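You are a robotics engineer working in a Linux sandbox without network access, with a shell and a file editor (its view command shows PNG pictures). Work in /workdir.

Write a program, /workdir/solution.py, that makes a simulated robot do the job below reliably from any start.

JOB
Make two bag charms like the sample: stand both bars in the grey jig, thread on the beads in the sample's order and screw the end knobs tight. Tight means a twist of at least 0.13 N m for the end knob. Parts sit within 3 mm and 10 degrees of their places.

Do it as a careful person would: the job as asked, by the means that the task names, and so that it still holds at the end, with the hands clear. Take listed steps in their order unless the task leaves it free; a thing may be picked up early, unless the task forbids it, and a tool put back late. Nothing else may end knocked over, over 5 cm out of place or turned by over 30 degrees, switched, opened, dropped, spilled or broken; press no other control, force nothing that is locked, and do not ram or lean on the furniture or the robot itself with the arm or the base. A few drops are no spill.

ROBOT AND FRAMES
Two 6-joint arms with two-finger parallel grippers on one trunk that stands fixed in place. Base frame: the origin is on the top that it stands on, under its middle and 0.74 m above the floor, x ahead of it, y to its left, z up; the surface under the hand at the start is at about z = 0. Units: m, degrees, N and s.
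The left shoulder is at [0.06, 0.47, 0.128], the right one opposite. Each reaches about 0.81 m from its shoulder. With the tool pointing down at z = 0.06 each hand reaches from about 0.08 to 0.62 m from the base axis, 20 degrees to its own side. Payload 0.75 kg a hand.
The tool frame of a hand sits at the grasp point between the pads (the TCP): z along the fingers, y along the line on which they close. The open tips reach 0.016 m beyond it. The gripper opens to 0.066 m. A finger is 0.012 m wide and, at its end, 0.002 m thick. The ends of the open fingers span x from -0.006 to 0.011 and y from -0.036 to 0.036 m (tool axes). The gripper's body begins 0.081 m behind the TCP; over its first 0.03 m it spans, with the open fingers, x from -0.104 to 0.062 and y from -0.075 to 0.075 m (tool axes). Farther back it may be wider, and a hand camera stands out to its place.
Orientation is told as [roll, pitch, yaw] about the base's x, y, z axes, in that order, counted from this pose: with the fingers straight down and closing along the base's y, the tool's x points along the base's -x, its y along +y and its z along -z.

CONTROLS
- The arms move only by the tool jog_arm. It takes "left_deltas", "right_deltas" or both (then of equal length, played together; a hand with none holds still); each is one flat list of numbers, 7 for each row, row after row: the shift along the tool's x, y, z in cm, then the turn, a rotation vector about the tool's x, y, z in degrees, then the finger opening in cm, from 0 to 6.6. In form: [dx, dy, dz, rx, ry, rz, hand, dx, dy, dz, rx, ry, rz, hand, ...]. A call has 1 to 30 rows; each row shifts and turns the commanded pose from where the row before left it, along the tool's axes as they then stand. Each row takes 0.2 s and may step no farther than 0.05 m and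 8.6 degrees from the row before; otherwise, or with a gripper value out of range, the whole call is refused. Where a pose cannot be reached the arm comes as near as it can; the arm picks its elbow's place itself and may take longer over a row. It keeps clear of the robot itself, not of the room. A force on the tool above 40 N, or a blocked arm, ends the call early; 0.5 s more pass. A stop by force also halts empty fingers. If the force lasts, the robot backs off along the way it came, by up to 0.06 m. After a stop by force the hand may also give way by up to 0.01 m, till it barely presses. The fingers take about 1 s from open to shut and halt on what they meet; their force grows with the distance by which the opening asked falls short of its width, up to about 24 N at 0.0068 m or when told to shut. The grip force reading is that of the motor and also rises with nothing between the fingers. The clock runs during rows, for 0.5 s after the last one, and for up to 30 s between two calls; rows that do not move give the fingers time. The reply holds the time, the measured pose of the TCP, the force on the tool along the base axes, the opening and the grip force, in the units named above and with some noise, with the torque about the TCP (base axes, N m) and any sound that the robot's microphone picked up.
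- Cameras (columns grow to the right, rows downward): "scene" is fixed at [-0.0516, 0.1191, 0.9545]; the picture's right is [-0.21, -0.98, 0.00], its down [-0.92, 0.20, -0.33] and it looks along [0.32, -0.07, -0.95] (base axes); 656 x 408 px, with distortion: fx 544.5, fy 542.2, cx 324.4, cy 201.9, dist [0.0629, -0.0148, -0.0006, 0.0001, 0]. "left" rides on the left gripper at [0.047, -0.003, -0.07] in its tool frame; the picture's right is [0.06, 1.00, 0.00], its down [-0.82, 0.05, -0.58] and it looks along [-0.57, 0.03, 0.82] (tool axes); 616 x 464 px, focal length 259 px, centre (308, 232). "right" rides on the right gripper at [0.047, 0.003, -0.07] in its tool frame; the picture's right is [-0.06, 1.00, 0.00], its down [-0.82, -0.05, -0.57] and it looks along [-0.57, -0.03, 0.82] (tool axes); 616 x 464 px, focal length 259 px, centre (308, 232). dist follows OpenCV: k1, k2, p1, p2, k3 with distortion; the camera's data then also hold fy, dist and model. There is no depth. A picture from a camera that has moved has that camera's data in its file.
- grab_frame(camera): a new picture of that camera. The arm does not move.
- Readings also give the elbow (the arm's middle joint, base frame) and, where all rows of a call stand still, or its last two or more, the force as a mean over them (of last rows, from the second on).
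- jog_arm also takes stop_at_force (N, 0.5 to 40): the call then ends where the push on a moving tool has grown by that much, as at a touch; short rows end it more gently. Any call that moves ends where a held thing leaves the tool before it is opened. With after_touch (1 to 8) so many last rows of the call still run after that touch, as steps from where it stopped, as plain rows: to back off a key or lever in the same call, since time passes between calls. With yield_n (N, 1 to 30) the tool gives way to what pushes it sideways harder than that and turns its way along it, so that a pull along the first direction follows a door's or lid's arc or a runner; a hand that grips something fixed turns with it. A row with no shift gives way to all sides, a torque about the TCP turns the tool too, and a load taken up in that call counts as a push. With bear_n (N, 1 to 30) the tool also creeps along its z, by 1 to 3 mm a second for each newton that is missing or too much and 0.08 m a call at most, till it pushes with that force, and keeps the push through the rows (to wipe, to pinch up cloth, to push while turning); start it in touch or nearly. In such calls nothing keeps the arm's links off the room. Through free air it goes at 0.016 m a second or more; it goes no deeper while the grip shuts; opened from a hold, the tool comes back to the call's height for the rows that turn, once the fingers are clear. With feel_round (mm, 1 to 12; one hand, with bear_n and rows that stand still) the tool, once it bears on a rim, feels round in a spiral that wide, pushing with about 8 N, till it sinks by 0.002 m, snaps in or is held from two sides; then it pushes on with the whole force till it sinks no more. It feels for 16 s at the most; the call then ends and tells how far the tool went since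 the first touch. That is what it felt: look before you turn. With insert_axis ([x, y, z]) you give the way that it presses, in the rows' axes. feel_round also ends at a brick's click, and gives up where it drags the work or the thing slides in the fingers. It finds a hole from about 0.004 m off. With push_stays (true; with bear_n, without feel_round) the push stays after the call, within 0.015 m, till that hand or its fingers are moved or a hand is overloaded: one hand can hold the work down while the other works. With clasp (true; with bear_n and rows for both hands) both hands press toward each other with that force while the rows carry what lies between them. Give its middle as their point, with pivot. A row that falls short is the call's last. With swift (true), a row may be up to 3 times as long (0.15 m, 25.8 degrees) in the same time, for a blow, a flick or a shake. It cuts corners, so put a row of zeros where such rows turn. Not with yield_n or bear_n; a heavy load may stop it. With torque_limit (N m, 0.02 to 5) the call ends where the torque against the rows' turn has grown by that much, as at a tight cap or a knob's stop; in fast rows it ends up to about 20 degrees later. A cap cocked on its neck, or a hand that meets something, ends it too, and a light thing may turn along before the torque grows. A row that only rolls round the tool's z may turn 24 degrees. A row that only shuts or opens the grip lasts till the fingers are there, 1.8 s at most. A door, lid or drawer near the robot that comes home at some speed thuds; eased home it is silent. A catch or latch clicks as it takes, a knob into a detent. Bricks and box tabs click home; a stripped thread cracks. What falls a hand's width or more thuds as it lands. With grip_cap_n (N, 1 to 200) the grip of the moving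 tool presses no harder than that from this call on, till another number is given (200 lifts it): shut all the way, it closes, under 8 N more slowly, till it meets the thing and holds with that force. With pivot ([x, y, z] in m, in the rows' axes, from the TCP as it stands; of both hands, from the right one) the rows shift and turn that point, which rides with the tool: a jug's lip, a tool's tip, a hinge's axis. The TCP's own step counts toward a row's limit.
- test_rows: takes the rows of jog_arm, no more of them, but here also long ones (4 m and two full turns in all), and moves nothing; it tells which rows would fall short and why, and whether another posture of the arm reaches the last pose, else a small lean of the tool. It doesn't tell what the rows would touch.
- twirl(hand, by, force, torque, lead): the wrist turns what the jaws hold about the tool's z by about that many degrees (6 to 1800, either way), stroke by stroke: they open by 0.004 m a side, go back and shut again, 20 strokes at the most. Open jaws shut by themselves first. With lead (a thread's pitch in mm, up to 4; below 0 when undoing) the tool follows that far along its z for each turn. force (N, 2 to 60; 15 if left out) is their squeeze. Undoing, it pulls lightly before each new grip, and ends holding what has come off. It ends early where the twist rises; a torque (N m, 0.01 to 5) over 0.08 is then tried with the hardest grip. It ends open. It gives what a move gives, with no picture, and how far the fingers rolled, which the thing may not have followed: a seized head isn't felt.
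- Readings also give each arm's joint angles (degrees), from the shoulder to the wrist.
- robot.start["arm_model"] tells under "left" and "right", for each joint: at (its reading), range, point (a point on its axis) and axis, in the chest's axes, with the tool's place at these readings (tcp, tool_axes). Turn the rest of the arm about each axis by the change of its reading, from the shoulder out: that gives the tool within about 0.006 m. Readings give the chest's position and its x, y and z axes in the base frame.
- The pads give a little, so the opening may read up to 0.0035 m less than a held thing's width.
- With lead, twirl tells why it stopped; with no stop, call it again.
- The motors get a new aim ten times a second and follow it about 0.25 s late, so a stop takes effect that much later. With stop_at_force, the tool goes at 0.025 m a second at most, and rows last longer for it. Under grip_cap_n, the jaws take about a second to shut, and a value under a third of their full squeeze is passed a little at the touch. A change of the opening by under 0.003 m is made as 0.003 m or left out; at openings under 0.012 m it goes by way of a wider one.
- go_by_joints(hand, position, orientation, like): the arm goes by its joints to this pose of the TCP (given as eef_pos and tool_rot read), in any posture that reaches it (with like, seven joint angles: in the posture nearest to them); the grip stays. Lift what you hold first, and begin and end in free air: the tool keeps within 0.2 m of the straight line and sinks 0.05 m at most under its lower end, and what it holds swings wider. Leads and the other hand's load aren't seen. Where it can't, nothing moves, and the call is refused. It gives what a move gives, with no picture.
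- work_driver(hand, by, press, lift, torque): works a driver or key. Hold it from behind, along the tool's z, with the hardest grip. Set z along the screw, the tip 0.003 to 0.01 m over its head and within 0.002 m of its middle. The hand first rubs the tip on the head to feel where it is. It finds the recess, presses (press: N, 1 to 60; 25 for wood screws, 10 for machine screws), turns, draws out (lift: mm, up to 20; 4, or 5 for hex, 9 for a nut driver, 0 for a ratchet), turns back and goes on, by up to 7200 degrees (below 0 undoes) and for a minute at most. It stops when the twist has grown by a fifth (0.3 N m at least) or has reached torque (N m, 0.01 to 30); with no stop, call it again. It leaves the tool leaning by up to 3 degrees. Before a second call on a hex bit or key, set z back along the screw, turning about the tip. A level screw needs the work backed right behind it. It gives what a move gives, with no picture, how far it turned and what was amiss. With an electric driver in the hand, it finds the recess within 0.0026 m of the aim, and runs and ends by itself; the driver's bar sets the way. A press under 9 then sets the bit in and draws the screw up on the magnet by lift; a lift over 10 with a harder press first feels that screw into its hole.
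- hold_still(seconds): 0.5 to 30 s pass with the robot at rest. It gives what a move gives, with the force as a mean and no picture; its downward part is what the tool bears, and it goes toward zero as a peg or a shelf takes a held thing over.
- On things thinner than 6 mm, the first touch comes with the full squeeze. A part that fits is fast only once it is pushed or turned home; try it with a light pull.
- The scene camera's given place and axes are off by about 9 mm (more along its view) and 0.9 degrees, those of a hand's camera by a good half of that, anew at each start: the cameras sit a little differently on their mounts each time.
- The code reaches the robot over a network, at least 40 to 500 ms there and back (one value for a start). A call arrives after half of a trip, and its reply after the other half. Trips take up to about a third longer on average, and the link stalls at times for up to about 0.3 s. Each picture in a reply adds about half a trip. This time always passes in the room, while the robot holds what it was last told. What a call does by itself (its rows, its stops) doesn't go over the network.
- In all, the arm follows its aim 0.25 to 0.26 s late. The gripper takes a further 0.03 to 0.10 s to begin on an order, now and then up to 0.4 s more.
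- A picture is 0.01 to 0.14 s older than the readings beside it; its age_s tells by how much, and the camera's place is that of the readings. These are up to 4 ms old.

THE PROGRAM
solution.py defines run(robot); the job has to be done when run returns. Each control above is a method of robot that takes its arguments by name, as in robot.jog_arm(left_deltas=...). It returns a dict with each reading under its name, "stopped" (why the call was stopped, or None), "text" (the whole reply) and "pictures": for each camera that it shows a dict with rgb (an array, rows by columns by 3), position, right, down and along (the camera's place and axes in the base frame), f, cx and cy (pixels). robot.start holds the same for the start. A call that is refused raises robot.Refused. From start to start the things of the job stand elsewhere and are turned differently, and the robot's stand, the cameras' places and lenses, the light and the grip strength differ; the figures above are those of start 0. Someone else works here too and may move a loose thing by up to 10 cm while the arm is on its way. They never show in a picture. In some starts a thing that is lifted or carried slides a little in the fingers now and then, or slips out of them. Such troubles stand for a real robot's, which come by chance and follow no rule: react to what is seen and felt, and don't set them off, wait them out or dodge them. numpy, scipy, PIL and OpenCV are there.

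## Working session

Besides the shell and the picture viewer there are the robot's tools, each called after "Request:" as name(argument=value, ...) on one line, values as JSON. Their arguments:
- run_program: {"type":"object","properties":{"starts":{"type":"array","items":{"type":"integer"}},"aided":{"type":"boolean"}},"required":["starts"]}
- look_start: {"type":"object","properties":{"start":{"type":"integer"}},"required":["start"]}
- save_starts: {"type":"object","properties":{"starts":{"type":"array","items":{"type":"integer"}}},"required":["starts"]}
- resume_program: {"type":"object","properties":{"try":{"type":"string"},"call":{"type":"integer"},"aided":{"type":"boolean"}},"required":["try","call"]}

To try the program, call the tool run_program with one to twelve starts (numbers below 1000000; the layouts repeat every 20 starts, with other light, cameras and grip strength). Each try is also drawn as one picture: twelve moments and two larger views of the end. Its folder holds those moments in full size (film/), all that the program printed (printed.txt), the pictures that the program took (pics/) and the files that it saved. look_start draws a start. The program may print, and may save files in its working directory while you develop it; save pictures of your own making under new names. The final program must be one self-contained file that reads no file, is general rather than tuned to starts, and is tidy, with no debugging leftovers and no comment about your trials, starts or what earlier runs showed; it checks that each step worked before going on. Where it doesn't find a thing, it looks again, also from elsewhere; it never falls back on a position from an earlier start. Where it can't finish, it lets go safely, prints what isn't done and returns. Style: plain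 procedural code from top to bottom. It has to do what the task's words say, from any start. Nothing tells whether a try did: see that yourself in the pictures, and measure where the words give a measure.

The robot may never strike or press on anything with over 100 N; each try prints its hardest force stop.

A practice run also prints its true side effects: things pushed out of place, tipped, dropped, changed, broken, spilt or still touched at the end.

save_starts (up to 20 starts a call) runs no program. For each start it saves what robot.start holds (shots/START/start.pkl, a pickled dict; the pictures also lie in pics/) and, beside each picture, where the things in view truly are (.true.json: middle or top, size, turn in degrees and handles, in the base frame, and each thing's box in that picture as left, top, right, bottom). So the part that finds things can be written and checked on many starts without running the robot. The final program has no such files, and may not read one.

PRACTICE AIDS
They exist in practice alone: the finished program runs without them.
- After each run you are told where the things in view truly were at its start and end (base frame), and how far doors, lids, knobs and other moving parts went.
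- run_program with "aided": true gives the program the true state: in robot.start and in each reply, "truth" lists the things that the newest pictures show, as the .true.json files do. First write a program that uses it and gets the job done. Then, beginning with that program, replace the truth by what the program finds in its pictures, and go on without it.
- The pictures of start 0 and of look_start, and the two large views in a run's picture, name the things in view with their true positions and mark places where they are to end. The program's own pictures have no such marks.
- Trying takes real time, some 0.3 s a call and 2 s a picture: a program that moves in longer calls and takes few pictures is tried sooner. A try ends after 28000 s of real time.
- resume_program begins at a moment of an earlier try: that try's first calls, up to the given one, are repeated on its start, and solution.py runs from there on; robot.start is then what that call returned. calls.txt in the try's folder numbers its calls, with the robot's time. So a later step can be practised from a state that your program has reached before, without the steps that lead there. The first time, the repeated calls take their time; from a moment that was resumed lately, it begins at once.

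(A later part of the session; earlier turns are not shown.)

Request:
run_program(starts=[120,121,122,123,124,125,126,127,128,129,130,131])

```text
start 120: the program ran to its end; ended at 1158 s after 810 calls; force stops 0; side effects: none; picture: runs/086_start120/film.png
truly, at the start (base frame, m): beading jig middle [0.217, -0.044, 0.012], turned 161.0 degrees; charm bar middle [0.18, -0.156, 0.055], turned -86.0 degrees; teal bead middle [0.38, 0.209, 0.011], turned 89.0 degrees; white bead middle [0.379, 0.123, 0.009], turned 89.0 degrees; pink bead middle [0.288, 0.21, 0.012], turned 89.0 degrees; yellow bead middle [0.287, 0.124, 0.009], turned 89.0 degrees; blue bead middle [0.288, 0.167, 0.011], turned 89.0 degrees; charm bar middle [0.184, -0.206, 0.055], turned -86.0 degrees; teal bead middle [0.335, 0.253, 0.011], turned 89.0 degrees; white bead middle [0.334, 0.167, 0.009], turned 89.0 degrees; pink bead middle [0.333, 0.124, 0.012], turned 89.0 degrees; yellow bead middle [0.289, 0.253, 0.009], turned 89.0 degrees; blue bead middle [0.38, 0.166, 0.011], turned 89.0 degrees; end knob middle [0.334, -0.214, 0.008], turned 105.0 degrees; end knob middle [0.401, -0.242, 0.008], turned 149.0 degrees; sample charm middle [0.431, -0.127, 0.075], turned -122.0 degrees
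truly, at the end (base frame, m): beading jig middle [0.217, -0.044, 0.012], turned 161.0 degrees; charm bar middle [0.25, -0.055, 0.057], turned 160.0 degrees; teal bead middle [0.184, -0.033, 0.04], turned 67.0 degrees; white bead middle [0.249, -0.056, 0.052], turned 104.0 degrees; pink bead middle [0.249, -0.056, 0.065], turned 73.0 degrees; yellow bead middle [0.184, -0.033, 0.078], turned 55.0 degrees; blue bead middle [0.25, -0.056, 0.089], turned 49.0 degrees; charm bar middle [0.184, -0.032, 0.057], turned 160.0 degrees; teal bead middle [0.25, -0.055, 0.04], turned 83.0 degrees; white bead middle [0.184, -0.033, 0.052], turned 102.0 degrees; pink bead middle [0.184, -0.033, 0.065], turned 37.0 degrees; yellow bead middle [0.25, -0.055, 0.078], turned 59.0 degrees; blue bead middle [0.184, -0.033, 0.089], turned 33.0 degrees; end knob middle [0.25, -0.055, 0.104], turned 0.0 degrees; end knob middle [0.184, -0.032, 0.104], turned -127.0 degrees; rack side middle [0.312, -0.455, 0.085], turned -90.0 degrees
Charm 1 is done.
Charm 2 is done.

start 121: the program ran to its end; ended at 1128 s after 797 calls; force stops 0; side effects: none; picture: runs/086_start121/film.png
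truly, at the start (base frame, m): beading jig middle [0.311, -0.051, 0.012], turned 178.0 degrees; charm bar middle [0.219, -0.149, 0.055], turned -65.0 degrees; teal bead middle [0.263, 0.232, 0.011], turned 97.0 degrees; white bead middle [0.273, 0.146, 0.009], turned 97.0 degrees; pink bead middle [0.172, 0.221, 0.012], turned 97.0 degrees; yellow bead middle [0.182, 0.136, 0.009], turned 97.0 degrees; blue bead middle [0.177, 0.179, 0.011], turned 97.0 degrees; charm bar middle [0.24, -0.195, 0.055], turned -65.0 degrees; teal bead middle [0.213, 0.269, 0.011], turned 97.0 degrees; white bead middle [0.223, 0.184, 0.009], turned 97.0 degrees; pink bead middle [0.228, 0.141, 0.012], turned 97.0 degrees; yellow bead middle [0.167, 0.264, 0.009], turned 97.0 degrees; blue bead middle [0.268, 0.189, 0.011], turned 97.0 degrees; end knob middle [0.213, -0.08, 0.008], turned 91.0 degrees; end knob middle [0.373, -0.252, 0.008], turned -156.0 degrees; sample charm middle [0.455, -0.118, 0.075], turned -85.0 degrees
truly, at the end (base frame, m): beading jig middle [0.311, -0.051, 0.012], turned 178.0 degrees; charm bar middle [0.346, -0.052, 0.057], turned 178.0 degrees; teal bead middle [0.276, -0.05, 0.04], turned 96.0 degrees; white bead middle [0.346, -0.053, 0.052], turned 130.0 degrees; pink bead middle [0.346, -0.052, 0.065], turned 65.0 degrees; yellow bead middle [0.276, -0.05, 0.078], turned 86.0 degrees; blue bead middle [0.346, -0.053, 0.089], turned 75.0 degrees; charm bar middle [0.276, -0.05, 0.057], turned 175.0 degrees; teal bead middle [0.346, -0.053, 0.04], turned 88.0 degrees; white bead middle [0.276, -0.05, 0.052], turned 87.0 degrees; pink bead middle [0.276, -0.05, 0.065], turned 39.0 degrees; yellow bead middle [0.346, -0.053, 0.078], turned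 75.0 degrees; blue bead middle [0.276, -0.05, 0.089], turned 69.0 degrees; end knob middle [0.276, -0.05, 0.104], turned 107.0 degrees; end knob middle [0.346, -0.052, 0.104], turned -176.0 degrees; rack side middle [0.312, -0.455, 0.085], turned -90.0 degrees
Charm 1 is done.
Charm 2 is done.

start 122: the program ran to its end; ended at 965 s after 778 calls; force stops 0; side effects: none; picture: runs/086_start122/film.png
truly, at the start (base frame, m): beading jig middle [0.211, -0.025, 0.012], turned -49.0 degrees; charm bar middle [0.339, -0.173, 0.055], turned -84.0 degrees; teal bead middle [0.367, 0.215, 0.011], turned 102.0 degrees; white bead middle [0.385, 0.131, 0.009], turned 102.0 degrees; pink bead middle [0.277, 0.196, 0.012], turned 102.0 degrees; yellow bead middle [0.295, 0.112, 0.009], turned 102.0 degrees; blue bead middle [0.286, 0.154, 0.011], turned 102.0 degrees; charm bar middle [0.344, -0.222, 0.055], turned -84.0 degrees; teal bead middle [0.313, 0.248, 0.011], turned 102.0 degrees; white bead middle [0.331, 0.164, 0.009], turned 102.0 degrees; pink bead middle [0.34, 0.121, 0.012], turned 102.0 degrees; yellow bead middle [0.268, 0.238, 0.009], turned 102.0 degrees; blue bead middle [0.376, 0.173, 0.011], turned 102.0 degrees; end knob middle [0.264, -0.144, 0.008], turned -127.0 degrees; end knob middle [0.371, -0.3, 0.008], turned 155.0 degrees; sample charm middle [0.352, -0.071, 0.075], turned -90.0 degrees
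truly, at the end (base frame, m): beading jig middle [0.211, -0.025, 0.012], turned -49.0 degrees; charm bar middle [0.234, -0.051, 0.057], turned -50.0 degrees; teal bead middle [0.188, 0.001, 0.04], turned 55.0 degrees; white bead middle [0.234, -0.052, 0.052], turned 104.0 degrees; pink bead middle [0.234, -0.052, 0.065], turned 58.0 degrees; yellow bead middle [0.188, 0.001, 0.078], turned 63.0 degrees; blue bead middle [0.234, -0.052, 0.089], turned 50.0 degrees; charm bar middle [0.188, 0.002, 0.057], turned 129.0 degrees; teal bead middle [0.233, -0.052, 0.04], turned 69.0 degrees; white bead middle [0.188, 0.002, 0.052], turned 102.0 degrees; pink bead middle [0.188, 0.001, 0.065], turned 37.0 degrees; yellow bead middle [0.234, -0.052, 0.078], turned 54.0 degrees; blue bead middle [0.187, 0.001, 0.089], turned 48.0 degrees; end knob middle [0.234, -0.051, 0.104], turned -79.0 degrees; end knob middle [0.188, 0.002, 0.104], turned -131.0 degrees; rack side middle [0.312, -0.455, 0.085], turned -90.0 degrees
Charm 1 is done.
Charm 2 is done.

start 123: the program ran to its end; ended at 1107 s after 783 calls; force stops 0; side effects: none; picture: runs/086_start123/film.png
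truly, at the start (base frame, m): beading jig middle [0.248, -0.03, 0.012], turned -56.0 degrees; charm bar middle [0.226, -0.153, 0.055], turned -96.0 degrees; teal bead middle [0.279, 0.228, 0.011], turned 88.0 degrees; white bead middle [0.277, 0.142, 0.009], turned 88.0 degrees; pink bead middle [0.187, 0.23, 0.012], turned 88.0 degrees; yellow bead middle [0.185, 0.144, 0.009], turned 88.0 degrees; blue bead middle [0.186, 0.187, 0.011], turned 88.0 degrees; charm bar middle [0.221, -0.203, 0.055], turned -96.0 degrees; teal bead middle [0.234, 0.272, 0.011], turned 88.0 degrees; white bead middle [0.232, 0.186, 0.009], turned 88.0 degrees; pink bead middle [0.231, 0.143, 0.012], turned 88.0 degrees; yellow bead middle [0.188, 0.273, 0.009], turned 88.0 degrees; blue bead middle [0.278, 0.185, 0.011], turned 88.0 degrees; end knob middle [0.368, -0.206, 0.008], turned 91.0 degrees; end knob middle [0.255, -0.311, 0.008], turned -125.0 degrees; rack side middle [0.312, -0.455, 0.085], turned -90.0 degrees
truly, at the end (base frame, m): beading jig middle [0.248, -0.03, 0.012], turned -56.0 degrees; charm bar middle [0.228, -0.001, 0.057], turned -58.0 degrees; teal bead middle [0.268, -0.059, 0.04], turned 65.0 degrees; white bead middle [0.267, -0.059, 0.052], turned 97.0 degrees; pink bead middle [0.267, -0.06, 0.065], turned 50.0 degrees; yellow bead middle [0.228, 0.0, 0.078], turned 97.0 degrees; blue bead middle [0.228, 0.0, 0.089], turned 63.0 degrees; charm bar middle [0.268, -0.059, 0.057], turned -58.0 degrees; teal bead middle [0.228, 0.0, 0.04], turned -21.0 degrees; white bead middle [0.228, 0.0, 0.052], turned 76.0 degrees; pink bead middle [0.229, 0.0, 0.065], turned 63.0 degrees; yellow bead middle [0.267, -0.06, 0.078], turned 49.0 degrees; blue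 bead middle [0.267, -0.06, 0.089], turned 38.0 degrees; end knob middle [0.268, -0.059, 0.104], turned 51.0 degrees; end knob middle [0.228, -0.001, 0.104], turned -27.0 degrees; rack side middle [0.312, -0.455, 0.085], turned -90.0 degrees
Charm 1 is done.
Charm 2 is done.

start 124: the program ran to its end; ended at 1044 s after 793 calls; force stops 0; side effects: none; picture: runs/086_start124/film.png
truly, at the start (base frame, m): beading jig middle [0.187, -0.056, 0.012], turned -33.0 degrees; charm bar middle [0.338, -0.198, 0.055], turned -63.0 degrees; teal bead middle [0.277, 0.157, 0.011], turned 90.0 degrees; white bead middle [0.277, 0.071, 0.009], turned 90.0 degrees; pink bead middle [0.185, 0.157, 0.012], turned 90.0 degrees; yellow bead middle [0.185, 0.071, 0.009], turned 90.0 degrees; blue bead middle [0.185, 0.114, 0.011], turned 90.0 degrees; charm bar middle [0.361, -0.243, 0.055], turned -63.0 degrees; teal bead middle [0.231, 0.2, 0.011], turned 90.0 degrees; white bead middle [0.231, 0.114, 0.009], turned 90.0 degrees; pink bead middle [0.231, 0.071, 0.012], turned 90.0 degrees; yellow bead middle [0.185, 0.2, 0.009], turned 90.0 degrees; blue bead middle [0.277, 0.114, 0.011], turned 90.0 degrees; end knob middle [0.325, -0.111, 0.008], turned 163.0 degrees; end knob middle [0.189, -0.261, 0.008], turned -113.0 degrees; sample charm middle [0.436, -0.052, 0.075], turned -99.0 degrees
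truly, at the end (base frame, m): beading jig middle [0.187, -0.056, 0.012], turned -34.0 degrees; charm bar middle [0.158, -0.036, 0.057], turned -36.0 degrees; teal bead middle [0.158, -0.037, 0.04], turned 74.0 degrees; white bead middle [0.216, -0.076, 0.052], turned 121.0 degrees; pink bead middle [0.215, -0.075, 0.065], turned 63.0 degrees; yellow bead middle [0.158, -0.036, 0.078], turned 34.0 degrees; blue bead middle [0.216, -0.075, 0.089], turned 81.0 degrees; charm bar middle [0.216, -0.075, 0.057], turned -36.0 degrees; teal bead middle [0.216, -0.075, 0.04], turned 80.0 degrees; white bead middle [0.157, -0.037, 0.052], turned 112.0 degrees; pink bead middle [0.158, -0.037, 0.065], turned -173.0 degrees; yellow bead middle [0.216, -0.075, 0.078], turned 63.0 degrees; blue bead middle [0.158, -0.037, 0.089], turned 44.0 degrees; end knob middle [0.158, -0.036, 0.104], turned 102.0 degrees; end knob middle [0.216, -0.075, 0.104], turned -155.0 degrees; rack side middle [0.312, -0.455, 0.085], turned -90.0 degrees
Charm 1 is done.
Charm 2 is done.

start 125: the program ran to its end; ended at 756 s after 611 calls; force stops 0; side effects: none; picture: runs/086_start125/film.png
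truly, at the start (base frame, m): beading jig middle [0.159, -0.07, 0.012], turned -74.0 degrees; charm bar middle [0.27, -0.13, 0.055], turned -108.0 degrees; teal bead middle [0.307, 0.182, 0.011], turned 105.0 degrees; white bead middle [0.33, 0.099, 0.009], turned 105.0 degrees; pink bead middle [0.219, 0.158, 0.012], turned 105.0 degrees; yellow bead middle [0.241, 0.075, 0.009], turned 105.0 degrees; blue bead middle [0.23, 0.117, 0.011], turned 105.0 degrees; charm bar middle [0.255, -0.178, 0.055], turned -108.0 degrees; teal bead middle [0.252, 0.212, 0.011], turned 105.0 degrees; white bead middle [0.274, 0.129, 0.009], turned 105.0 degrees; pink bead middle [0.286, 0.087, 0.012], turned 105.0 degrees; yellow bead middle [0.207, 0.2, 0.009], turned 105.0 degrees; blue bead middle [0.319, 0.141, 0.011], turned 105.0 degrees; end knob middle [0.456, -0.053, 0.008], turned 30.0 degrees; end knob middle [0.391, -0.187, 0.008], turned -110.0 degrees; sample charm middle [0.385, -0.046, 0.075], turned -81.0 degrees
truly, at the end (base frame, m): beading jig middle [0.159, -0.07, 0.012], turned -74.0 degrees; charm bar middle [0.149, -0.036, 0.057], turned -73.0 degrees; teal bead middle [-0.072, -0.112, 0.008], turned 51.0 degrees; white bead middle [0.333, 0.102, 0.009], turned 106.0 degrees; pink bead middle [0.221, 0.16, 0.012], turned 106.0 degrees; yellow bead middle [0.169, -0.104, 0.078], turned 87.0 degrees; blue bead middle [0.233, 0.118, 0.011], turned 106.0 degrees; charm bar middle [0.169, -0.104, 0.057], turned -73.0 degrees; teal bead middle [0.169, -0.104, 0.04], turned 59.0 degrees; white bead middle [0.169, -0.104, 0.052], turned 107.0 degrees; pink bead middle [0.169, -0.104, 0.065], turned 62.0 degrees; yellow bead middle [0.209, 0.201, 0.009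], turned 106.0 degrees; blue bead middle [0.169, -0.104, 0.089], turned 78.0 degrees; end knob middle [0.456, -0.053, 0.008], turned 30.0 degrees; end knob middle [0.391, -0.187, 0.008], turned -110.0 degrees; rack side middle [0.312, -0.455, 0.085], turned -90.0 degrees
Trying again, as a teal bead has not got onto its bar.
Trying again, as no teal bead is to be seen within reach.
Trying again, as no teal bead is to be seen within reach.
Trying again, as no teal bead is to be seen within reach.
Trying again, as no teal bead is to be seen within reach.
Stopped, as no teal bead is to be seen within reach.
Charm 1 is not done: it has no tight knob.
Charm 2 is not done: it lacks beads, it has no tight knob.

start 126: the program ran to its end; ended at 1362 s after 956 calls; force stops 0; side effects: none; picture: runs/086_start126/film.png
truly, at the start (base frame, m): beading jig middle [0.2, -0.014, 0.012], turned 117.0 degrees; charm bar middle [0.166, -0.137, 0.055], turned -99.0 degrees; teal bead middle [0.436, 0.14, 0.011], turned 76.0 degrees; white bead middle [0.416, 0.056, 0.009], turned 76.0 degrees; pink bead middle [0.346, 0.162, 0.012], turned 76.0 degrees; yellow bead middle [0.326, 0.078, 0.009], turned 76.0 degrees; blue bead middle [0.336, 0.12, 0.011], turned 76.0 degrees; charm bar middle [0.158, -0.186, 0.055], turned -99.0 degrees; teal bead middle [0.401, 0.192, 0.011], turned 76.0 degrees; white bead middle [0.381, 0.109, 0.009], turned 76.0 degrees; pink bead middle [0.371, 0.067, 0.012], turned 76.0 degrees; yellow bead middle [0.357, 0.203, 0.009], turned 76.0 degrees; blue bead middle [0.426, 0.098, 0.011], turned 76.0 degrees; end knob middle [0.39, -0.151, 0.008], turned 60.0 degrees; end knob middle [0.287, -0.186, 0.008], turned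 -125.0 degrees; red bead middle [0.391, 0.151, 0.012], turned 76.0 degrees
truly, at the end (base frame, m): beading jig middle [0.2, -0.014, 0.012], turned 117.0 degrees; charm bar middle [0.184, 0.017, 0.057], turned -65.0 degrees; teal bead middle [0.216, -0.044, 0.04], turned 71.0 degrees; white bead middle [0.185, 0.017, 0.052], turned 133.0 degrees; pink bead middle [0.184, 0.017, 0.065], turned 57.0 degrees; yellow bead middle [0.215, -0.045, 0.078], turned 67.0 degrees; blue bead middle [0.215, -0.045, 0.089], turned 48.0 degrees; charm bar middle [0.216, -0.045, 0.057], turned -65.0 degrees; teal bead middle [0.184, 0.017, 0.04], turned 84.0 degrees; white bead middle [0.216, -0.045, 0.052], turned 109.0 degrees; pink bead middle [0.216, -0.045, 0.065], turned 30.0 degrees; yellow bead middle [0.183, 0.017, 0.078], turned 22.0 degrees; blue bead middle [0.184, 0.017, 0.089], turned 31.0 degrees; end knob middle [0.184, 0.017, 0.104], turned 83.0 degrees; end knob middle [0.216, -0.045, 0.104], turned -160.0 degrees; rack side middle [0.312, -0.455, 0.085], turned -90.0 degrees
Trying again, as a knob is not to be seen on its bar.
Charm 1 is done.
Charm 2 is done.

start 127: the program ran to its end; ended at 1013 s after 827 calls; force stops 0; side effects: none; picture: runs/086_start127/film.png
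truly, at the start (base frame, m): beading jig middle [0.2, 0.037, 0.012], turned 148.0 degrees; charm bar middle [0.236, -0.155, 0.055], turned -116.0 degrees; teal bead middle [0.385, 0.258, 0.011], turned 98.0 degrees; white bead middle [0.398, 0.173, 0.009], turned 98.0 degrees; pink bead middle [0.294, 0.244, 0.012], turned 98.0 degrees; yellow bead middle [0.307, 0.159, 0.009], turned 98.0 degrees; blue bead middle [0.301, 0.202, 0.011], turned 98.0 degrees; charm bar middle [0.214, -0.2, 0.055], turned -116.0 degrees; teal bead middle [0.333, 0.293, 0.011], turned 98.0 degrees; white bead middle [0.346, 0.208, 0.009], turned 98.0 degrees; pink bead middle [0.352, 0.166, 0.012], turned 98.0 degrees; yellow bead middle [0.288, 0.287, 0.009], turned 98.0 degrees; blue bead middle [0.392, 0.215, 0.011], turned 98.0 degrees; end knob middle [0.268, -0.066, 0.008], turned 105.0 degrees; end knob middle [0.116, -0.108, 0.008], turned 2.0 degrees; rack side middle [0.262, -0.475, 0.085], turned -90.0 degrees
truly, at the end (base frame, m): beading jig middle [0.2, 0.037, 0.012], turned 148.0 degrees; charm bar middle [0.17, 0.056, 0.057], turned -34.0 degrees; teal bead middle [0.17, 0.056, 0.04], turned 71.0 degrees; pink bead middle [0.169, 0.055, 0.065], turned 119.0 degrees; blue bead middle [0.17, 0.055, 0.089], turned 57.0 degrees; white bead middle [0.17, 0.055, 0.052], turned 66.0 degrees; yellow bead middle [0.17, 0.055, 0.078], turned 50.0 degrees; end knob middle [0.17, 0.056, 0.104], turned 113.0 degrees; rack side middle [0.262, -0.405, 0.085], turned -90.0 degrees; rack side middle [0.262, -0.475, 0.085], turned -90.0 degrees; rack peg middle [0.319, -0.315, 0.039], turned 90.0 degrees; rack peg middle [0.283, -0.315, 0.039], turned 90.0 degrees; rack peg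 middle [0.355, -0.315, 0.039], turned 90.0 degrees; rack peg middle [0.247, -0.315, 0.039], turned 90.0 degrees; rack peg middle [0.211, -0.315, 0.039], turned 90.0 degrees; side holder middle [0.26, -0.44, 0.011], turned -90.0 degrees
Charm 1 is done.
Charm 2 is done.

start 128: the program ran to its end; ended at 1012 s after 823 calls; force stops 0; side effects: none; picture: runs/086_start128/film.png
truly, at the start (base frame, m): beading jig middle [0.177, -0.043, 0.012], turned -37.0 degrees; charm bar middle [0.204, -0.192, 0.055], turned -59.0 degrees; teal bead middle [0.382, 0.19, 0.011], turned 83.0 degrees; white bead middle [0.372, 0.104, 0.009], turned 83.0 degrees; pink bead middle [0.291, 0.2, 0.012], turned 83.0 degrees; yellow bead middle [0.281, 0.115, 0.009], turned 83.0 degrees; blue bead middle [0.286, 0.158, 0.011], turned 83.0 degrees; charm bar middle [0.23, -0.235, 0.055], turned -59.0 degrees; teal bead middle [0.342, 0.238, 0.011], turned 83.0 degrees; white bead middle [0.332, 0.152, 0.009], turned 83.0 degrees; pink bead middle [0.327, 0.11, 0.012], turned 83.0 degrees; yellow bead middle [0.296, 0.243, 0.009], turned 83.0 degrees; blue bead middle [0.377, 0.147, 0.011], turned 83.0 degrees; end knob middle [0.305, -0.096, 0.008], turned 77.0 degrees; end knob middle [0.403, -0.153, 0.008], turned 100.0 degrees; sample charm middle [0.38, -0.031, 0.075], turned -67.0 degrees
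truly, at the end (base frame, m): beading jig middle [0.177, -0.043, 0.012], turned -37.0 degrees; charm bar middle [0.149, -0.022, 0.057], turned -40.0 degrees; teal bead middle [0.149, -0.021, 0.04], turned 109.0 degrees; white bead middle [0.148, -0.022, 0.052], turned -64.0 degrees; pink bead middle [0.149, -0.022, 0.065], turned 121.0 degrees; yellow bead middle [0.205, -0.063, 0.078], turned 61.0 degrees; blue bead middle [0.205, -0.063, 0.089], turned 45.0 degrees; white bead middle [0.204, -0.063, 0.052], turned 89.0 degrees; pink bead middle [0.205, -0.063, 0.065], turned 35.0 degrees; yellow bead middle [0.149, -0.022, 0.078], turned 32.0 degrees; blue bead middle [0.149, -0.022, 0.089], turned 43.0 degrees; end knob middle [0.205, -0.064, 0.104], turned 142.0 degrees; end knob middle [0.149, -0.022, 0.104], turned 17.0 degrees; rack side middle [0.312, -0.455, 0.085], turned -90.0 degrees; rack peg middle [0.297, -0.365, 0.039], turned 90.0 degrees; rack peg middle [0.333, -0.365, 0.039], turned 90.0 degrees
Charm 1 is done.
Charm 2 is done.

start 129: the program ran to its end; ended at 1008 s after 835 calls; force stops 0; side effects: none; picture: runs/086_start129/film.png
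truly, at the start (base frame, m): beading jig middle [0.315, -0.049, 0.012], turned -152.0 degrees; charm bar middle [0.192, -0.084, 0.055], turned -95.0 degrees; teal bead middle [0.381, 0.188, 0.011], turned 99.0 degrees; white bead middle [0.395, 0.103, 0.009], turned 99.0 degrees; pink bead middle [0.29, 0.172, 0.012], turned 99.0 degrees; yellow bead middle [0.304, 0.088, 0.009], turned 99.0 degrees; blue bead middle [0.297, 0.13, 0.011], turned 99.0 degrees; charm bar middle [0.188, -0.134, 0.055], turned -95.0 degrees; teal bead middle [0.328, 0.222, 0.011], turned 99.0 degrees; white bead middle [0.343, 0.138, 0.009], turned 99.0 degrees; pink bead middle [0.35, 0.095, 0.012], turned 99.0 degrees; yellow bead middle [0.283, 0.215, 0.009], turned 99.0 degrees; blue bead middle [0.388, 0.145, 0.011], turned 99.0 degrees; end knob middle [0.253, -0.221, 0.008], turned 64.0 degrees; end knob middle [0.341, -0.147, 0.008], turned -3.0 degrees; bar holder middle [0.19, -0.109, 0.011], turned -95.0 degrees
truly, at the end (base frame, m): beading jig middle [0.315, -0.049, 0.012], turned -152.0 degrees; charm bar middle [0.346, -0.032, 0.057], turned -155.0 degrees; teal bead middle [0.284, -0.065, 0.04], turned 95.0 degrees; white bead middle [0.284, -0.065, 0.052], turned 97.0 degrees; pink bead middle [0.284, -0.065, 0.065], turned 76.0 degrees; yellow bead middle [0.346, -0.032, 0.078], turned 82.0 degrees; blue bead middle [0.346, -0.033, 0.089], turned 77.0 degrees; charm bar middle [0.284, -0.065, 0.057], turned -154.0 degrees; teal bead middle [0.346, -0.032, 0.04], turned -14.0 degrees; white bead middle [0.346, -0.033, 0.052], turned 60.0 degrees; pink bead middle [0.346, -0.033, 0.065], turned 51.0 degrees; yellow bead middle [0.284, -0.065, 0.078], turned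 64.0 degrees; blue bead middle [0.284, -0.065, 0.089], turned 45.0 degrees; end knob middle [0.284, -0.065, 0.104], turned 20.0 degrees; end knob middle [0.346, -0.032, 0.104], turned -25.0 degrees; rack side middle [0.312, -0.455, 0.085], turned -90.0 degrees
Charm 1 is done.
Charm 2 is done.

start 130: the program ran to its end; ended at 1209 s after 935 calls; force stops 0; side effects: none; picture: runs/086_start130/film.png
truly, at the start (base frame, m): beading jig middle [0.175, -0.042, 0.012], turned -76.0 degrees; charm bar middle [0.192, -0.162, 0.055], turned -79.0 degrees; teal bead middle [0.219, 0.236, 0.011], turned 95.0 degrees; white bead middle [0.226, 0.151, 0.009], turned 95.0 degrees; pink bead middle [0.127, 0.228, 0.012], turned 95.0 degrees; yellow bead middle [0.135, 0.143, 0.009], turned 95.0 degrees; blue bead middle [0.131, 0.186, 0.011], turned 95.0 degrees; charm bar middle [0.201, -0.211, 0.055], turned -79.0 degrees; teal bead middle [0.17, 0.275, 0.011], turned 95.0 degrees; white bead middle [0.177, 0.19, 0.009], turned 95.0 degrees; pink bead middle [0.181, 0.147, 0.012], turned 95.0 degrees; yellow bead middle [0.124, 0.271, 0.009], turned 95.0 degrees; blue bead middle [0.223, 0.193, 0.011], turned 95.0 degrees; end knob middle [0.278, -0.16, 0.008], turned 114.0 degrees; end knob middle [0.281, -0.218, 0.008], turned 6.0 degrees; rack side middle [0.262, -0.455, 0.085], turned -90.0 degrees
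truly, at the end (base frame, m): beading jig middle [0.175, -0.042, 0.012], turned -76.0 degrees; charm bar middle [0.166, -0.008, 0.057], turned -79.0 degrees; teal bead middle [0.167, -0.008, 0.04], turned 61.0 degrees; white bead middle [0.167, -0.008, 0.052], turned 76.0 degrees; pink bead middle [0.166, -0.007, 0.065], turned 97.0 degrees; yellow bead middle [0.183, -0.075, 0.078], turned 72.0 degrees; blue bead middle [0.167, -0.007, 0.089], turned 77.0 degrees; charm bar middle [0.183, -0.076, 0.057], turned -78.0 degrees; teal bead middle [0.183, -0.076, 0.04], turned 103.0 degrees; white bead middle [0.183, -0.076, 0.052], turned 81.0 degrees; pink bead middle [0.183, -0.076, 0.065], turned 39.0 degrees; yellow bead middle [0.167, -0.008, 0.078], turned 90.0 degrees; blue bead middle [0.183, -0.075, 0.089], turned 52.0 degrees; end knob middle [0.166, -0.008, 0.104], turned 169.0 degrees; end knob middle [0.183, -0.076, 0.104], turned -26.0 degrees; rack side middle [0.262, -0.455, 0.085], turned -90.0 degrees
Charm 1 is done.
Charm 2 is done.

start 131: the program ran to its end; ended at 1569 s after 1123 calls; force stops 0; side effects: none; picture: runs/086_start131/film.png
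truly, at the start (base frame, m): beading jig middle [0.233, 0.047, 0.012], turned -34.0 degrees; charm bar middle [0.215, -0.09, 0.055], turned -74.0 degrees; teal bead middle [0.331, 0.303, 0.011], turned 80.0 degrees; white bead middle [0.316, 0.218, 0.009], turned 80.0 degrees; pink bead middle [0.241, 0.319, 0.012], turned 80.0 degrees; yellow bead middle [0.226, 0.235, 0.009], turned 80.0 degrees; blue bead middle [0.233, 0.277, 0.011], turned 80.0 degrees; charm bar middle [0.228, -0.138, 0.055], turned -74.0 degrees; teal bead middle [0.294, 0.354, 0.011], turned 80.0 degrees; white bead middle [0.279, 0.269, 0.009], turned 80.0 degrees; pink bead middle [0.271, 0.227, 0.012], turned 80.0 degrees; yellow bead middle [0.248, 0.362, 0.009], turned 80.0 degrees; blue bead middle [0.324, 0.261, 0.011], turned 80.0 degrees; end knob middle [0.362, 0.05, 0.008], turned 63.0 degrees; end knob middle [0.299, -0.194, 0.008], turned 66.0 degrees; bar holder middle [0.222, -0.114, 0.011], turned -74.0 degrees
truly, at the end (base frame, m): beading jig middle [0.233, 0.047, 0.012], turned -34.0 degrees; charm bar middle [0.262, 0.027, 0.057], turned -37.0 degrees; teal bead middle [0.262, 0.027, 0.04], turned 80.0 degrees; white bead middle [0.262, 0.027, 0.052], turned 77.0 degrees; pink bead middle [0.204, 0.067, 0.065], turned 87.0 degrees; yellow bead middle [0.262, 0.027, 0.078], turned 65.0 degrees; blue bead middle [0.204, 0.067, 0.089], turned 23.0 degrees; charm bar middle [0.204, 0.067, 0.057], turned -36.0 degrees; teal bead middle [0.203, 0.067, 0.04], turned 130.0 degrees; white bead middle [0.204, 0.067, 0.052], turned 48.0 degrees; pink bead middle [0.262, 0.027, 0.065], turned 77.0 degrees; yellow bead middle [0.204, 0.067, 0.078], turned 6.0 degrees;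 blue bead middle [0.262, 0.027, 0.089], turned 40.0 degrees; end knob middle [0.262, 0.027, 0.104], turned -3.0 degrees; end knob middle [0.204, 0.067, 0.104], turned -154.0 degrees; rack side middle [0.312, -0.425, 0.085], turned -90.0 degrees
Charm 1 is done.
Charm 2 is done.
```

View /workdir/runs/086_start125/film.png

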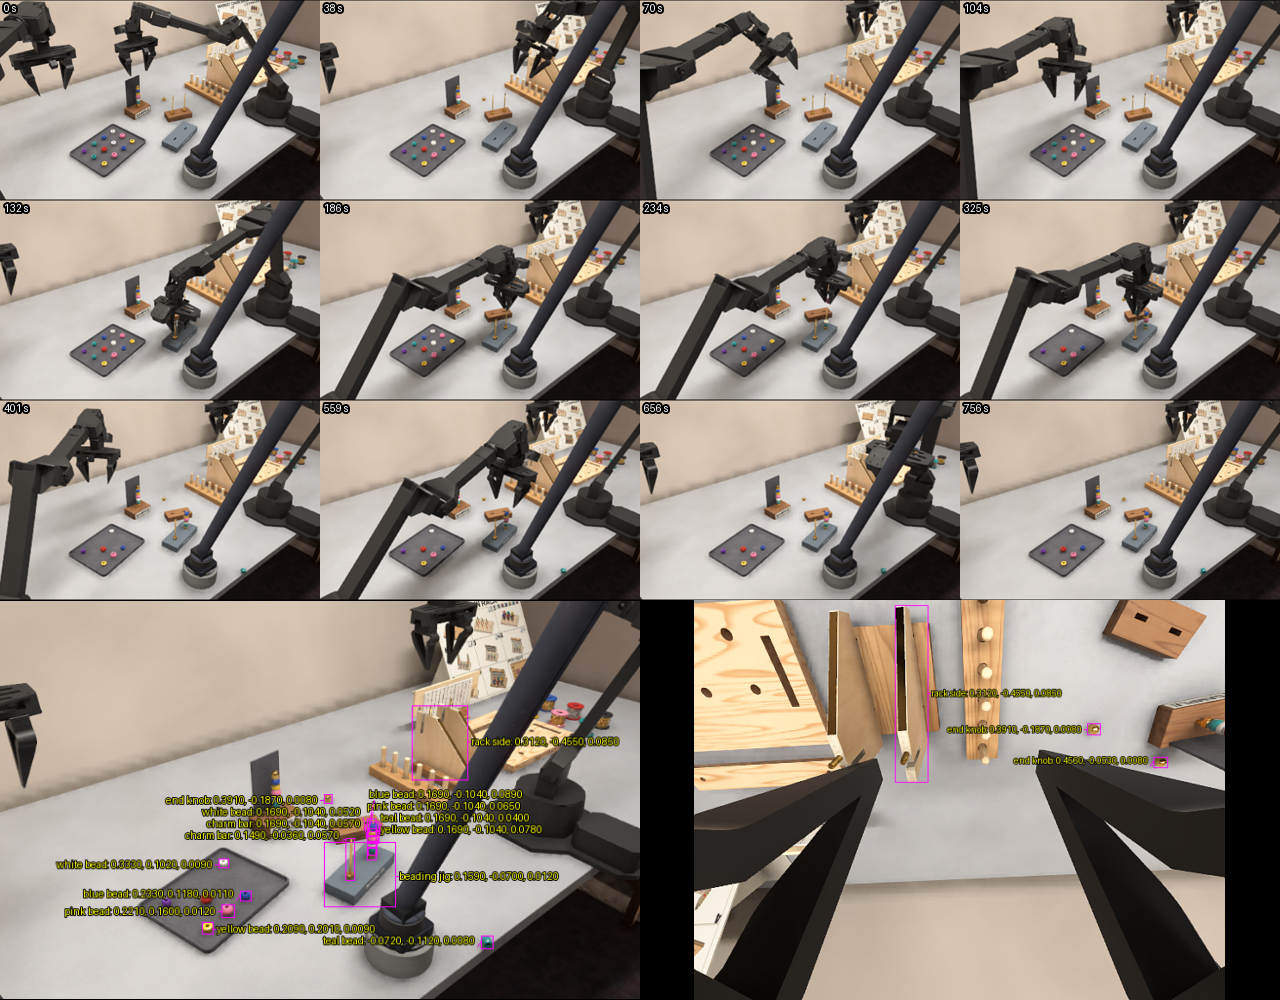

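```bash
cd /workdir; ls runs/086_start125; ls runs/086_start125/pics | grep png | tail -40 | tr '\n' ' '; echo; wc -l runs/086_start125/calls.txt; sed -n '500,611p' runs/086_start125/calls.txt | cut -c1-170
```

```text
calls.txt
film
film.png
pics
printed.txt
solution.py
571_left.png 573_left.png 575_left.png 577_left.png 579_left.png 581_left.png 583_left.png 585_left.png 587_left.png 591_right.png 593_right.png 595_right.png 597_right.png 599_right.png 601_right.png 603_right.png 605_right.png 607_right.png 609_right.png 614_left.png 617_left.png 619_left.png 621_left.png 623_left.png 625_left.png 627_left.png 629_left.png 631_left.png 633_left.png 635_left.png 638_right.png 640_right.png 643_right.png 645_right.png 647_right.png 649_right.png 651_right.png 653_right.png 655_right.png 657_right.png 
611 runs/086_start125/calls.txt
500 593.3 s grab_frame
501 596.4 s jog_arm
502 596.5 s grab_frame
503 599.1 s jog_arm
504 599.2 s grab_frame
505 601.4 s jog_arm
506 601.5 s grab_frame
507 604.4 s jog_arm
508 604.5 s grab_frame
509 607.0 s jog_arm
510 607.1 s grab_frame
511 609.1 s jog_arm
512 609.3 s grab_frame
513 612.1 s jog_arm
514 612.2 s grab_frame
515 613.4 s jog_arm
516 614.3 s jog_arm
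517 617.9 s jog_arm
518 621.4 s jog_arm
519 621.5 s grab_frame
520 622.7 s jog_arm
521 622.8 s grab_frame
522 627.1 s jog_arm
523 627.2 s grab_frame
524 630.1 s jog_arm
525 630.2 s grab_frame
526 632.5 s jog_arm
527 632.6 s grab_frame
528 634.6 s jog_arm
529 634.8 s grab_frame
530 637.2 s jog_arm
531 637.3 s grab_frame
532 640.8 s jog_arm
533 640.9 s grab_frame
534 643.8 s jog_arm
535 643.9 s grab_frame
536 646.4 s jog_arm
537 646.5 s grab_frame
538 648.5 s jog_arm
539 648.6 s grab_frame
540 651.6 s jog_arm
541 656.2 s jog_arm
542 656.3 s grab_frame
543 659.0 s jog_arm
544 659.2 s grab_frame
545 661.4 s jog_arm
546 661.5 s grab_frame
547 664.7 s jog_arm
548 664.8 s grab_frame
549 667.2 s jog_arm
550 667.3 s grab_frame
551 669.4 s jog_arm
552 669.5 s grab_frame
553 672.4 s jog_arm
554 672.5 s grab_frame
555 674.9 s jog_arm
556 675.0 s grab_frame
557 677.1 s jog_arm
558 677.2 s grab_frame
559 680.1 s jog_arm
560 680.2 s grab_frame
561 681.4 s jog_arm
562 682.4 s jog_arm
563 686.0 s jog_arm
564 689.5 s jog_arm
565 689.6 s grab_frame
566 691.1 s jog_arm
567 691.2 s grab_frame
568 695.2 s jog_arm
569 695.3 s grab_frame
570 698.2 s jog_arm
571 698.3 s grab_frame
572 700.6 s jog_arm
573 700.8 s grab_frame
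574 702.8 s jog_arm
575 703.0 s grab_frame
576 705.4 s jog_arm
577 705.5 s grab_frame
578 709.0 s jog_arm
579 709.1 s grab_frame
580 712.0 s jog_arm
581 712.1 s grab_frame
582 714.5 s jog_arm
583 714.7 s grab_frame
584 716.7 s jog_arm
585 716.9 s grab_frame
586 719.9 s jog_arm
587 724.4 s jog_arm
588 724.5 s grab_frame
589 727.2 s jog_arm
590 727.3 s grab_frame
591 729.5 s jog_arm
592 729.7 s grab_frame
593 732.8 s jog_arm
594 732.9 s grab_frame
595 735.4 s jog_arm
596 735.5 s grab_frame
597 737.7 s jog_arm
598 737.9 s grab_frame
599 740.7 s jog_arm
600 740.8 s grab_frame
601 743.5 s jog_arm
602 743.6 s grab_frame
603 745.6 s jog_arm
604 745.8 s grab_frame
605 748.7 s jog_arm
606 748.8 s grab_frame
607 750.0 s jog_arm
608 750.9 s jog_arm
609 751.7 s jog_arm
610 752.5 s jog_arm
611 756.2 s jog_arm
```

```bash
cd /workdir && sed -n '255,345p' runs/086_start125/calls.txt | awk '{printf "%s:%s:%s  ", $1,$2,substr($4,1,4)}'; echo; ls runs/086_start125/pics | grep png | awk -F_ '$1>255 && $1<380' | tr '\n' ' '; cat mont.py; cat src/i_thread.py
```

```text
255:300.4:jog_  256:301.5:jog_  257:302.3:jog_  258:302.4:grab  259:305.9:jog_  260:306.0:grab  261:307.4:jog_  262:307.6:grab  263:308.7:jog_  264:310.9:jog_  265:311.0:grab  266:313.6:jog_  267:313.8:grab  268:315.1:jog_  269:315.2:grab  270:316.1:jog_  271:316.9:jog_  272:317.1:grab  273:318.2:jog_  274:319.2:jog_  275:319.3:grab  276:321.9:jog_  277:322.7:jog_  278:323.5:jog_  279:323.6:grab  280:324.6:jog_  281:325.4:jog_  282:326.3:jog_  283:327.1:jog_  284:327.9:jog_  285:328.8:jog_  286:329.7:jog_  287:330.8:jog_  288:330.9:grab  289:331.9:jog_  290:332.7:jog_  291:333.5:jog_  292:334.3:jog_  293:335.2:jog_  294:336.0:jog_  295:336.8:jog_  296:337.9:jog_  297:338.0:grab  298:338.9:jog_  299:339.8:jog_  300:340.6:jog_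  301:341.5:jog_  302:342.3:jog_  303:343.5:jog_  304:343.6:grab  305:344.5:jog_  306:345.4:jog_  307:346.3:jog_  308:347.1:jog_  309:348.0:jog_  310:348.8:jog_  311:349.6:jog_  312:350.4:jog_  313:351.5:jog_  314:351.6:grab  315:352.6:jog_  316:353.4:jog_  317:354.2:jog_  318:355.1:jog_  319:355.9:jog_  320:356.8:jog_  321:357.7:jog_  322:358.6:jog_  323:359.7:jog_  324:360.5:jog_  325:360.6:grab  326:361.5:jog_  327:362.4:jog_  328:363.2:jog_  329:364.0:jog_  330:364.8:jog_  331:365.6:jog_  332:366.5:jog_  333:367.5:jog_  334:367.6:grab  335:368.8:jog_  336:369.8:jog_  337:370.6:jog_  338:371.4:jog_  339:372.5:jog_  340:373.3:jog_  341:374.1:jog_  342:375.0:jog_  343:376.0:jog_  344:376.1:grab  345:377.1:jog_  
260_left.png 263_left.png 265_left.png 268_left.png 271_left.png 275_left.png 292_left.png 294_left.png 296_left.png 300_left.png 302_left.png 304_left.png 307_left.png 310_left.png 314_left.png 324_left.png 333_left.png 341_left.png 351_left.png 363_left.png 372_left.png import sys, cv2, numpy as np, glob
run, ncols, scale = sys.argv[1], int(sys.argv[2]), float(sys.argv[3])
ims=[]
for n in sys.argv[4:]:
    f=glob.glob(f'runs/{run}/pics/{int(n):03d}_*.png')[0]
    im=cv2.resize(cv2.imread(f),None,fx=scale,fy=scale,interpolation=cv2.INTER_AREA)
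    cv2.putText(im,n,(4,16),0,0.55,(0,255,255),1); ims.append(im)
while len(ims)%ncols: ims.append(ims[0]*0)
cv2.imwrite('v/a.png',np.vstack([np.hstack(ims[i:i+ncols]) for i in range(0,len(ims),ncols)]))


# ---------------------------------------------------------------- threading

def tip_of(job, k):
    return apply(jig_slot(job, k), [0, 0, BAR_HEIGHT])


def over_tip(tip, kind, held, yaw, rise):
    """The tool's pose at which the held thing is upright, with its underside so far above the bar's tip."""
    return pose(tip + UP * (KINDS[kind][1] / 2 + rise), rotation(UP * yaw)) @ inverse(held)


def plain_grip(lean=0.0):
    return pose([0, 0, 11 * MM], tool_axes(0, lean).T)


def threading_plan(job, arm, k, kind, held, spare=8 * MM):
    """The best heading for the hand at the bar, or None."""
    tip = tip_of(job, k)
    options = [SimpleNamespace(cost=0.3 * off, yaw=yaw,
                               poses=[over_tip(tip, kind, held, yaw, rise) for rise in (32 * MM, -24 * MM)])
               for yaw, off in yaws_from(arm, tip)]
    return choose(arm, options, 30 * MM, ("charm", k), "jig", spare=spare)


def leans_at_bar(job, arm, k, kind):
    """The leans of the hand at which it can bring a thing to this bar, each with its cost."""
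    plans = {lean: threading_plan(job, arm, k, kind, plain_grip(lean)) for lean in LEANS}
    return {lean: plan.cost + 5 * abs(lean) for lean, plan in plans.items() if plan is not None}


def look_at_bar(job, arm, k, kind, held, rise):
    """Hover over the bar and measure the jig from there. Gives the picture and the hand's heading."""
    for _ in range(3):
        plan = threading_plan(job, arm, k, kind, held) or threading_plan(job, arm, k, kind, held, 3 * MM)
        if plan is None:
            raise Trouble("a bar is out of reach")
        hover = over_tip(tip_of(job, k) + rotation(UP * plan.yaw) @ [2 * MM, 0, 0], kind, held, plan.yaw, rise)
        travel(arm, hover, 5 * MM)
        settle(arm, hover, 2 * MM, 2)
        view = look(arm)
        if jig_in_place(job, view):
            return view, plan.yaw
        find_jig_again(job, arm)
    raise Trouble("the jig cannot be measured")


def slide_on(arm, goal, deepest):
    """Lower the held thing in short steps until something bears it. Gives its depth under the bar's tip."""
    free, width = 3.5, arm.width
    for rise in np.array([19, 12, 8, 5, 2.5, 0, -2.5, -5, -8, -12, -19]) * MM:
        if rise < -deepest or miss_of(arm, goal(rise))[2] < 1.5 * MM:
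            continue
        move(arm, goal(rise))
        rep(arm, goal(rise), ' at %.1f' % (rise / MM))  # dev
        if rise > 6 * MM:
            free = max(free, arm.force[2])
        elif arm.force[2] > free + 3.5 or arm.width < width - 0.6 * MM or miss_of(arm, goal(rise))[2] > 6.5 * MM:
            break
    return -miss_of(arm, goal(0))[2]


def set_on_bar(job, arm, k, held):
    """Lower the held thing over the bar's tip, let go of it and lift the hand."""
    kind = arm.holding
    deepest, enough = (9 * MM, 3.2 * MM) if kind == "knob" else (20 * MM, 10 * MM)
    for ahead, aside in np.array([[0, 0], [0, 0], [1.5, 0], [-1.5, 0], [0, 0], [0, 1.3], [0, -1.3], [3, 0], [-3, 0]]):
        view, yaw = look_at_bar(job, arm, k, kind, held, 30 * MM)
        held = measure_held(view, held)
        tip = measure_tip(view, tip_of(job, k))
        say('  AIM', np.round(apply(view.tool, held[:3, 3]) - tip, 5).tolist(), 'yaw %.0f' % (yaw / DEG))  # dev
        aim = tip + rotation(UP * yaw) @ [ahead * MM, aside * MM, 0]
        depth = slide_on(arm, lambda rise: over_tip(aim, kind, held, yaw, rise), deepest)
        if depth > enough:
            relax(arm)
            set_grip(arm, opening_for(kind))
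            lift(arm, deepest + 25 * MM)
            return
        say('MISSED', kind)  # dev
        jammed = depth > 4 * MM and arm.force[2] > 8
        lift(arm, 15 * MM + max(depth, 0))
        if jammed:
            raise Trouble(f"a {name_of(kind)} sits askew in the fingers")
    raise Trouble(f"a {name_of(kind)} does not go onto its bar")


def load_bar(job, k, kind):
    """Bring a part to the bar, unless one was let go there and has not been looked at yet."""
    charm = job.charms[k]
    if charm.last_grip is None:
        held = fetch(job, k, kind)
        try:
            set_on_bar(job, job.working, k, held)
        except Dropped:
            say('DROPPED', kind, tool_pose(job.working)[:3, 3] / MM)  # dev
            clear_hand(job.working)
        charm.last_grip = held


def stack_top(job, k, count):
    """The point on which the next bead lies, after so many have been threaded."""
    return apply(jig_slot(job, k), UP * (COLLAR_HEIGHT + sum(KINDS[bead][1] for bead in job.charms[k].beads[:count])))


def check_standing(job, k, view):
    """Give up unless the picture shows the bar or one of its coloured beads in place."""
    charm = job.charms[k]
    shares = [side_share(view, stack_top(job, k, n), kind) for n, kind in enumerate(charm.beads) if kind != "white"]
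    say('STANDING?', np.round(shares, 2), bar_shows(view, jig_slot(job, k), 50 * MM))  # dev
    if max(shares, default=0) < 0.3 and not bar_shows(view, jig_slot(job, k), 50 * MM):
        charm.standing = False
        raise Hopeless("a bar no longer stands in the jig")


def thread_bead(job, k, kind):
    load_bar(job, k, kind)
    charm = job.charms[k]
    view, _ = look_at_bar(job, job.working, k, kind, charm.last_grip, 26 * MM)
    charm.last_grip = None
    foot = stack_top(job, k, len(charm.beads))
    say('THREADED', kind, '%.2f' % side_share(view, foot, kind))  # dev
    if side_share(view, foot, kind) < 0.45:
        check_standing(job, k, view)
        raise Trouble(f"a {kind} bead has not got onto its bar")
    charm.beads.append(kind)
    job.astray.remove(kind)


# ---------------------------------------------------------------- screwing

def knob_depth(charm):
    """How far the knob's underside is below the bar's tip."""
    return THREAD_START + min(charm.turned / (2 * np.pi), THREAD_TURNS) * THREAD_PITCH


def knob_on_bar(job, arm, k):
    """Look for a knob on this bar. Gives the place of the tip inside it, or None."""
    arm.grip = opening_for("knob")
    view, _ = look_at_bar(job, arm, k, "knob", plain_grip(), 26 * MM)
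    rise = UP * (KINDS["knob"][1] / 2 - knob_depth(job.charms[k]))
    fit = fit_round(view, "knob", pose(tip_of(job, k) + rise), grid(np.eye(3)[0], 6 * MM, np.eye(3)[1], 6 * MM),
                    np.r_[3 * MM, 3 * MM, 0.3 * MM, [0.01 * DEG] * 3])
    say('KNOB on bar %.2f c%.2f s%.2f' % (fit.score, fit.colour, fit.strength), (fit.pose[:3, 3] - rise - tip_of(job, k)) / MM)  # dev
    if fit.score > 0.3 and fit.colour > 0.7:
        return fit.pose[:3, 3] - rise
    check_standing(job, k, view)
    return None


def roll(arm, angle, row=20 * DEG, lead=0.0, **options):
    count = int(np.ceil(abs(angle) / row - 0.01)) or 1
    step = np.array([0, 0, lead / (2 * np.pi), 0, 0, 1]) * angle / count
    reply = send_rows(arm, [step] * count, **options)
    if reply["stopped"]:
        arm.lead = np.zeros(6)
    return reply


def wrist_angle(arm):
    """The angle of the last joint, counted in the sense in which a knob is screwed on."""
    return -arm.side * arm.joints[5]


def around_knob(arm, tip, rise):
    """The upright pose round the knob, with the hand's heading as it is."""
    return over_tip(tip, "knob", plain_grip(), heading(tool_pose(arm)[:3, 1]) - np.pi / 2, rise)


def stroke(arm, charm, tip, middle, angle, row, **options):
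    """Take the knob anew, press it down a little and turn it, with the wrist passing this middle angle halfway.

    Gives the twist at the end, and whether the stroke was cut short.
    """
    roll(arm, middle - angle / 2 - wrist_angle(arm))
    goal = around_knob(arm, tip, -knob_depth(charm))
    settle(arm, goal, 1.3 * MM, 8)
    rep(arm, goal, ' regrip')  # dev
    set_grip(arm, 0)
    if arm.width < LEAST_ON_A_BEAD:
        raise Trouble("the fingers have not closed on the knob")
    move(arm, shifted(tool_pose(arm), -UP * 2 * MM))
    start = wrist_angle(arm)
    reply = roll(arm, angle, row, THREAD_PITCH, **options)
    charm.turned += wrist_angle(arm) - start
    twist = reply[arm.name + "_torque"][2] if arm.width > LEAST_ON_A_BEAD else 0.0
    say('   stroke %.1f of %.0f' % ((wrist_angle(arm) - start) / DEG, angle / DEG), 'Tz', twist, 'w %.1f' % (arm.width / MM), 'STOP' * bool(reply['stopped']), knob_truth(arm))  # dev
    relax(arm)
    set_grip(arm, SCREWING_OPENING)
    return twist, bool(reply["stopped"])


def tighten(arm, charm, tip):
    """Turn the knob on in short strokes. Tells whether it ends tight.

    Quick strokes, which twist hardest, take turns with slow ones, which give the beads time to settle.
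    A pad that slips pushes the knob aside, so each stroke grips it from another side, which centres it again.
    """
    twists = []
    for count in range(31):
        middle = wrap(count * 144 * DEG) / 2
        if count % 2:
            stroke(arm, charm, tip, middle, 28 * DEG, DEG)
            continue
        twists.append(stroke(arm, charm, tip, middle, 23 * DEG, 23 * DEG)[0])
        if len(twists) >= 3 and max(twists[-3:]) < SNUG:
            break
        if len(twists) >= 7 and np.mean(twists[-4:]) >= SNUG and twists[-1] >= TIGHT:
            say('TIGHTENED turned %.0f' % (charm.turned / DEG), [round(t * 100) for t in twists])  # dev
            return True
    say('TIGHTENED not, turned %.0f' % (charm.turned / DEG), [round(t * 100) for t in twists])  # dev
    return False


def screw_down(arm, charm, tip):
    """Spin the knob down in long strokes until it resists, and tighten it."""
    step_through(arm, lambda rise: around_knob(arm, tip, rise - knob_depth(charm)), (12 * MM, 0))
    for _ in range(18):
        twist, cut_short = stroke(arm, charm, tip, 0, 220 * DEG, 15 * DEG, torque_limit=SNUG)
        if (cut_short or twist >= SNUG) and tighten(arm, charm, tip):
            return
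    raise Trouble("a knob does not get tight")


def screw_knob(job, k):
    load_bar(job, k, "knob")
    charm = job.charms[k]
    upright = threading_plan(job, job.right, k, "knob", plain_grip())
    arm = bring_out(job, job.left if upright is None else job.right)
    tip = knob_on_bar(job, arm, k)
    if tip is None:
        charm.last_grip, charm.turned = None, 0.0
        raise Trouble("a knob has not stayed on its bar")
    screw_down(arm, charm, tip)
    lift(arm, 35 * MM)
    if knob_on_bar(job, arm, k) is None:
        raise Trouble("a knob is not to be seen on its bar")
    charm.tight = True
    job.astray.remove("knob")
```

```bash
cd /workdir && ls runs/086_start125/pics | grep png | awk -F_ '$1>290 && $1<450' | tr '\n' ' '; sed -n '345,420p' runs/086_start125/calls.txt | awk '{printf "%s:%s:%s  ", $1,$2,substr($4,1,4)}'; python mont.py 086_start125 4 0.62 296 300 302 304 307 310 314 324 333 341 351 363
```

```text
292_left.png 294_left.png 296_left.png 300_left.png 302_left.png 304_left.png 307_left.png 310_left.png 314_left.png 324_left.png 333_left.png 341_left.png 351_left.png 363_left.png 372_left.png 382_left.png 396_left.png 400_left.png 402_left.png 404_left.png 406_left.png 409_left.png 411_left.png 413_left.png 415_left.png 417_left.png 419_left.png 421_left.png 423_left.png 425_left.png 428_left.png 430_left.png 432_left.png 434_left.png 436_left.png 438_left.png 440_left.png 442_left.png 446_right.png 448_right.png 345:377.1:jog_  346:377.9:jog_  347:378.7:jog_  348:379.5:jog_  349:380.4:jog_  350:381.2:jog_  351:382.1:jog_  352:383.1:jog_  353:384.0:jog_  354:385.1:jog_  355:386.1:jog_  356:387.1:jog_  357:387.3:grab  358:388.6:jog_  359:389.4:jog_  360:392.3:jog_  361:392.4:grab  362:393.9:jog_  363:394.0:grab  364:396.2:jog_  365:396.4:grab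  366:398.9:jog_  367:399.0:grab  368:401.0:jog_  369:401.1:grab  370:404.2:jog_  371:404.3:grab  372:406.6:jog_  373:406.7:grab  374:408.9:jog_  375:409.1:grab  376:411.3:jog_  377:411.4:grab  378:414.3:jog_  379:414.4:grab  380:416.8:jog_  381:417.0:grab  382:419.1:jog_  383:419.2:grab  384:421.6:jog_  385:421.7:grab  386:424.7:jog_  387:424.8:grab  388:427.0:jog_  389:427.2:grab  390:429.2:jog_  391:429.3:grab  392:431.8:jog_  393:431.9:grab  394:435.5:jog_  395:435.6:grab  396:438.5:jog_  397:438.6:grab  398:441.1:jog_  399:441.2:grab  400:443.2:jog_  401:443.4:grab  402:446.5:jog_  403:451.0:jog_  404:451.1:grab  405:453.7:jog_  406:453.8:grab  407:456.1:jog_  408:456.2:grab  409:459.3:jog_  410:459.4:grab  411:461.9:jog_  412:462.0:grab  413:464.3:jog_  414:464.4:grab  415:467.4:jog_  416:467.5:grab  417:469.9:jog_  418:470.1:grab  419:472.1:jog_  420:472.2:grab  
```

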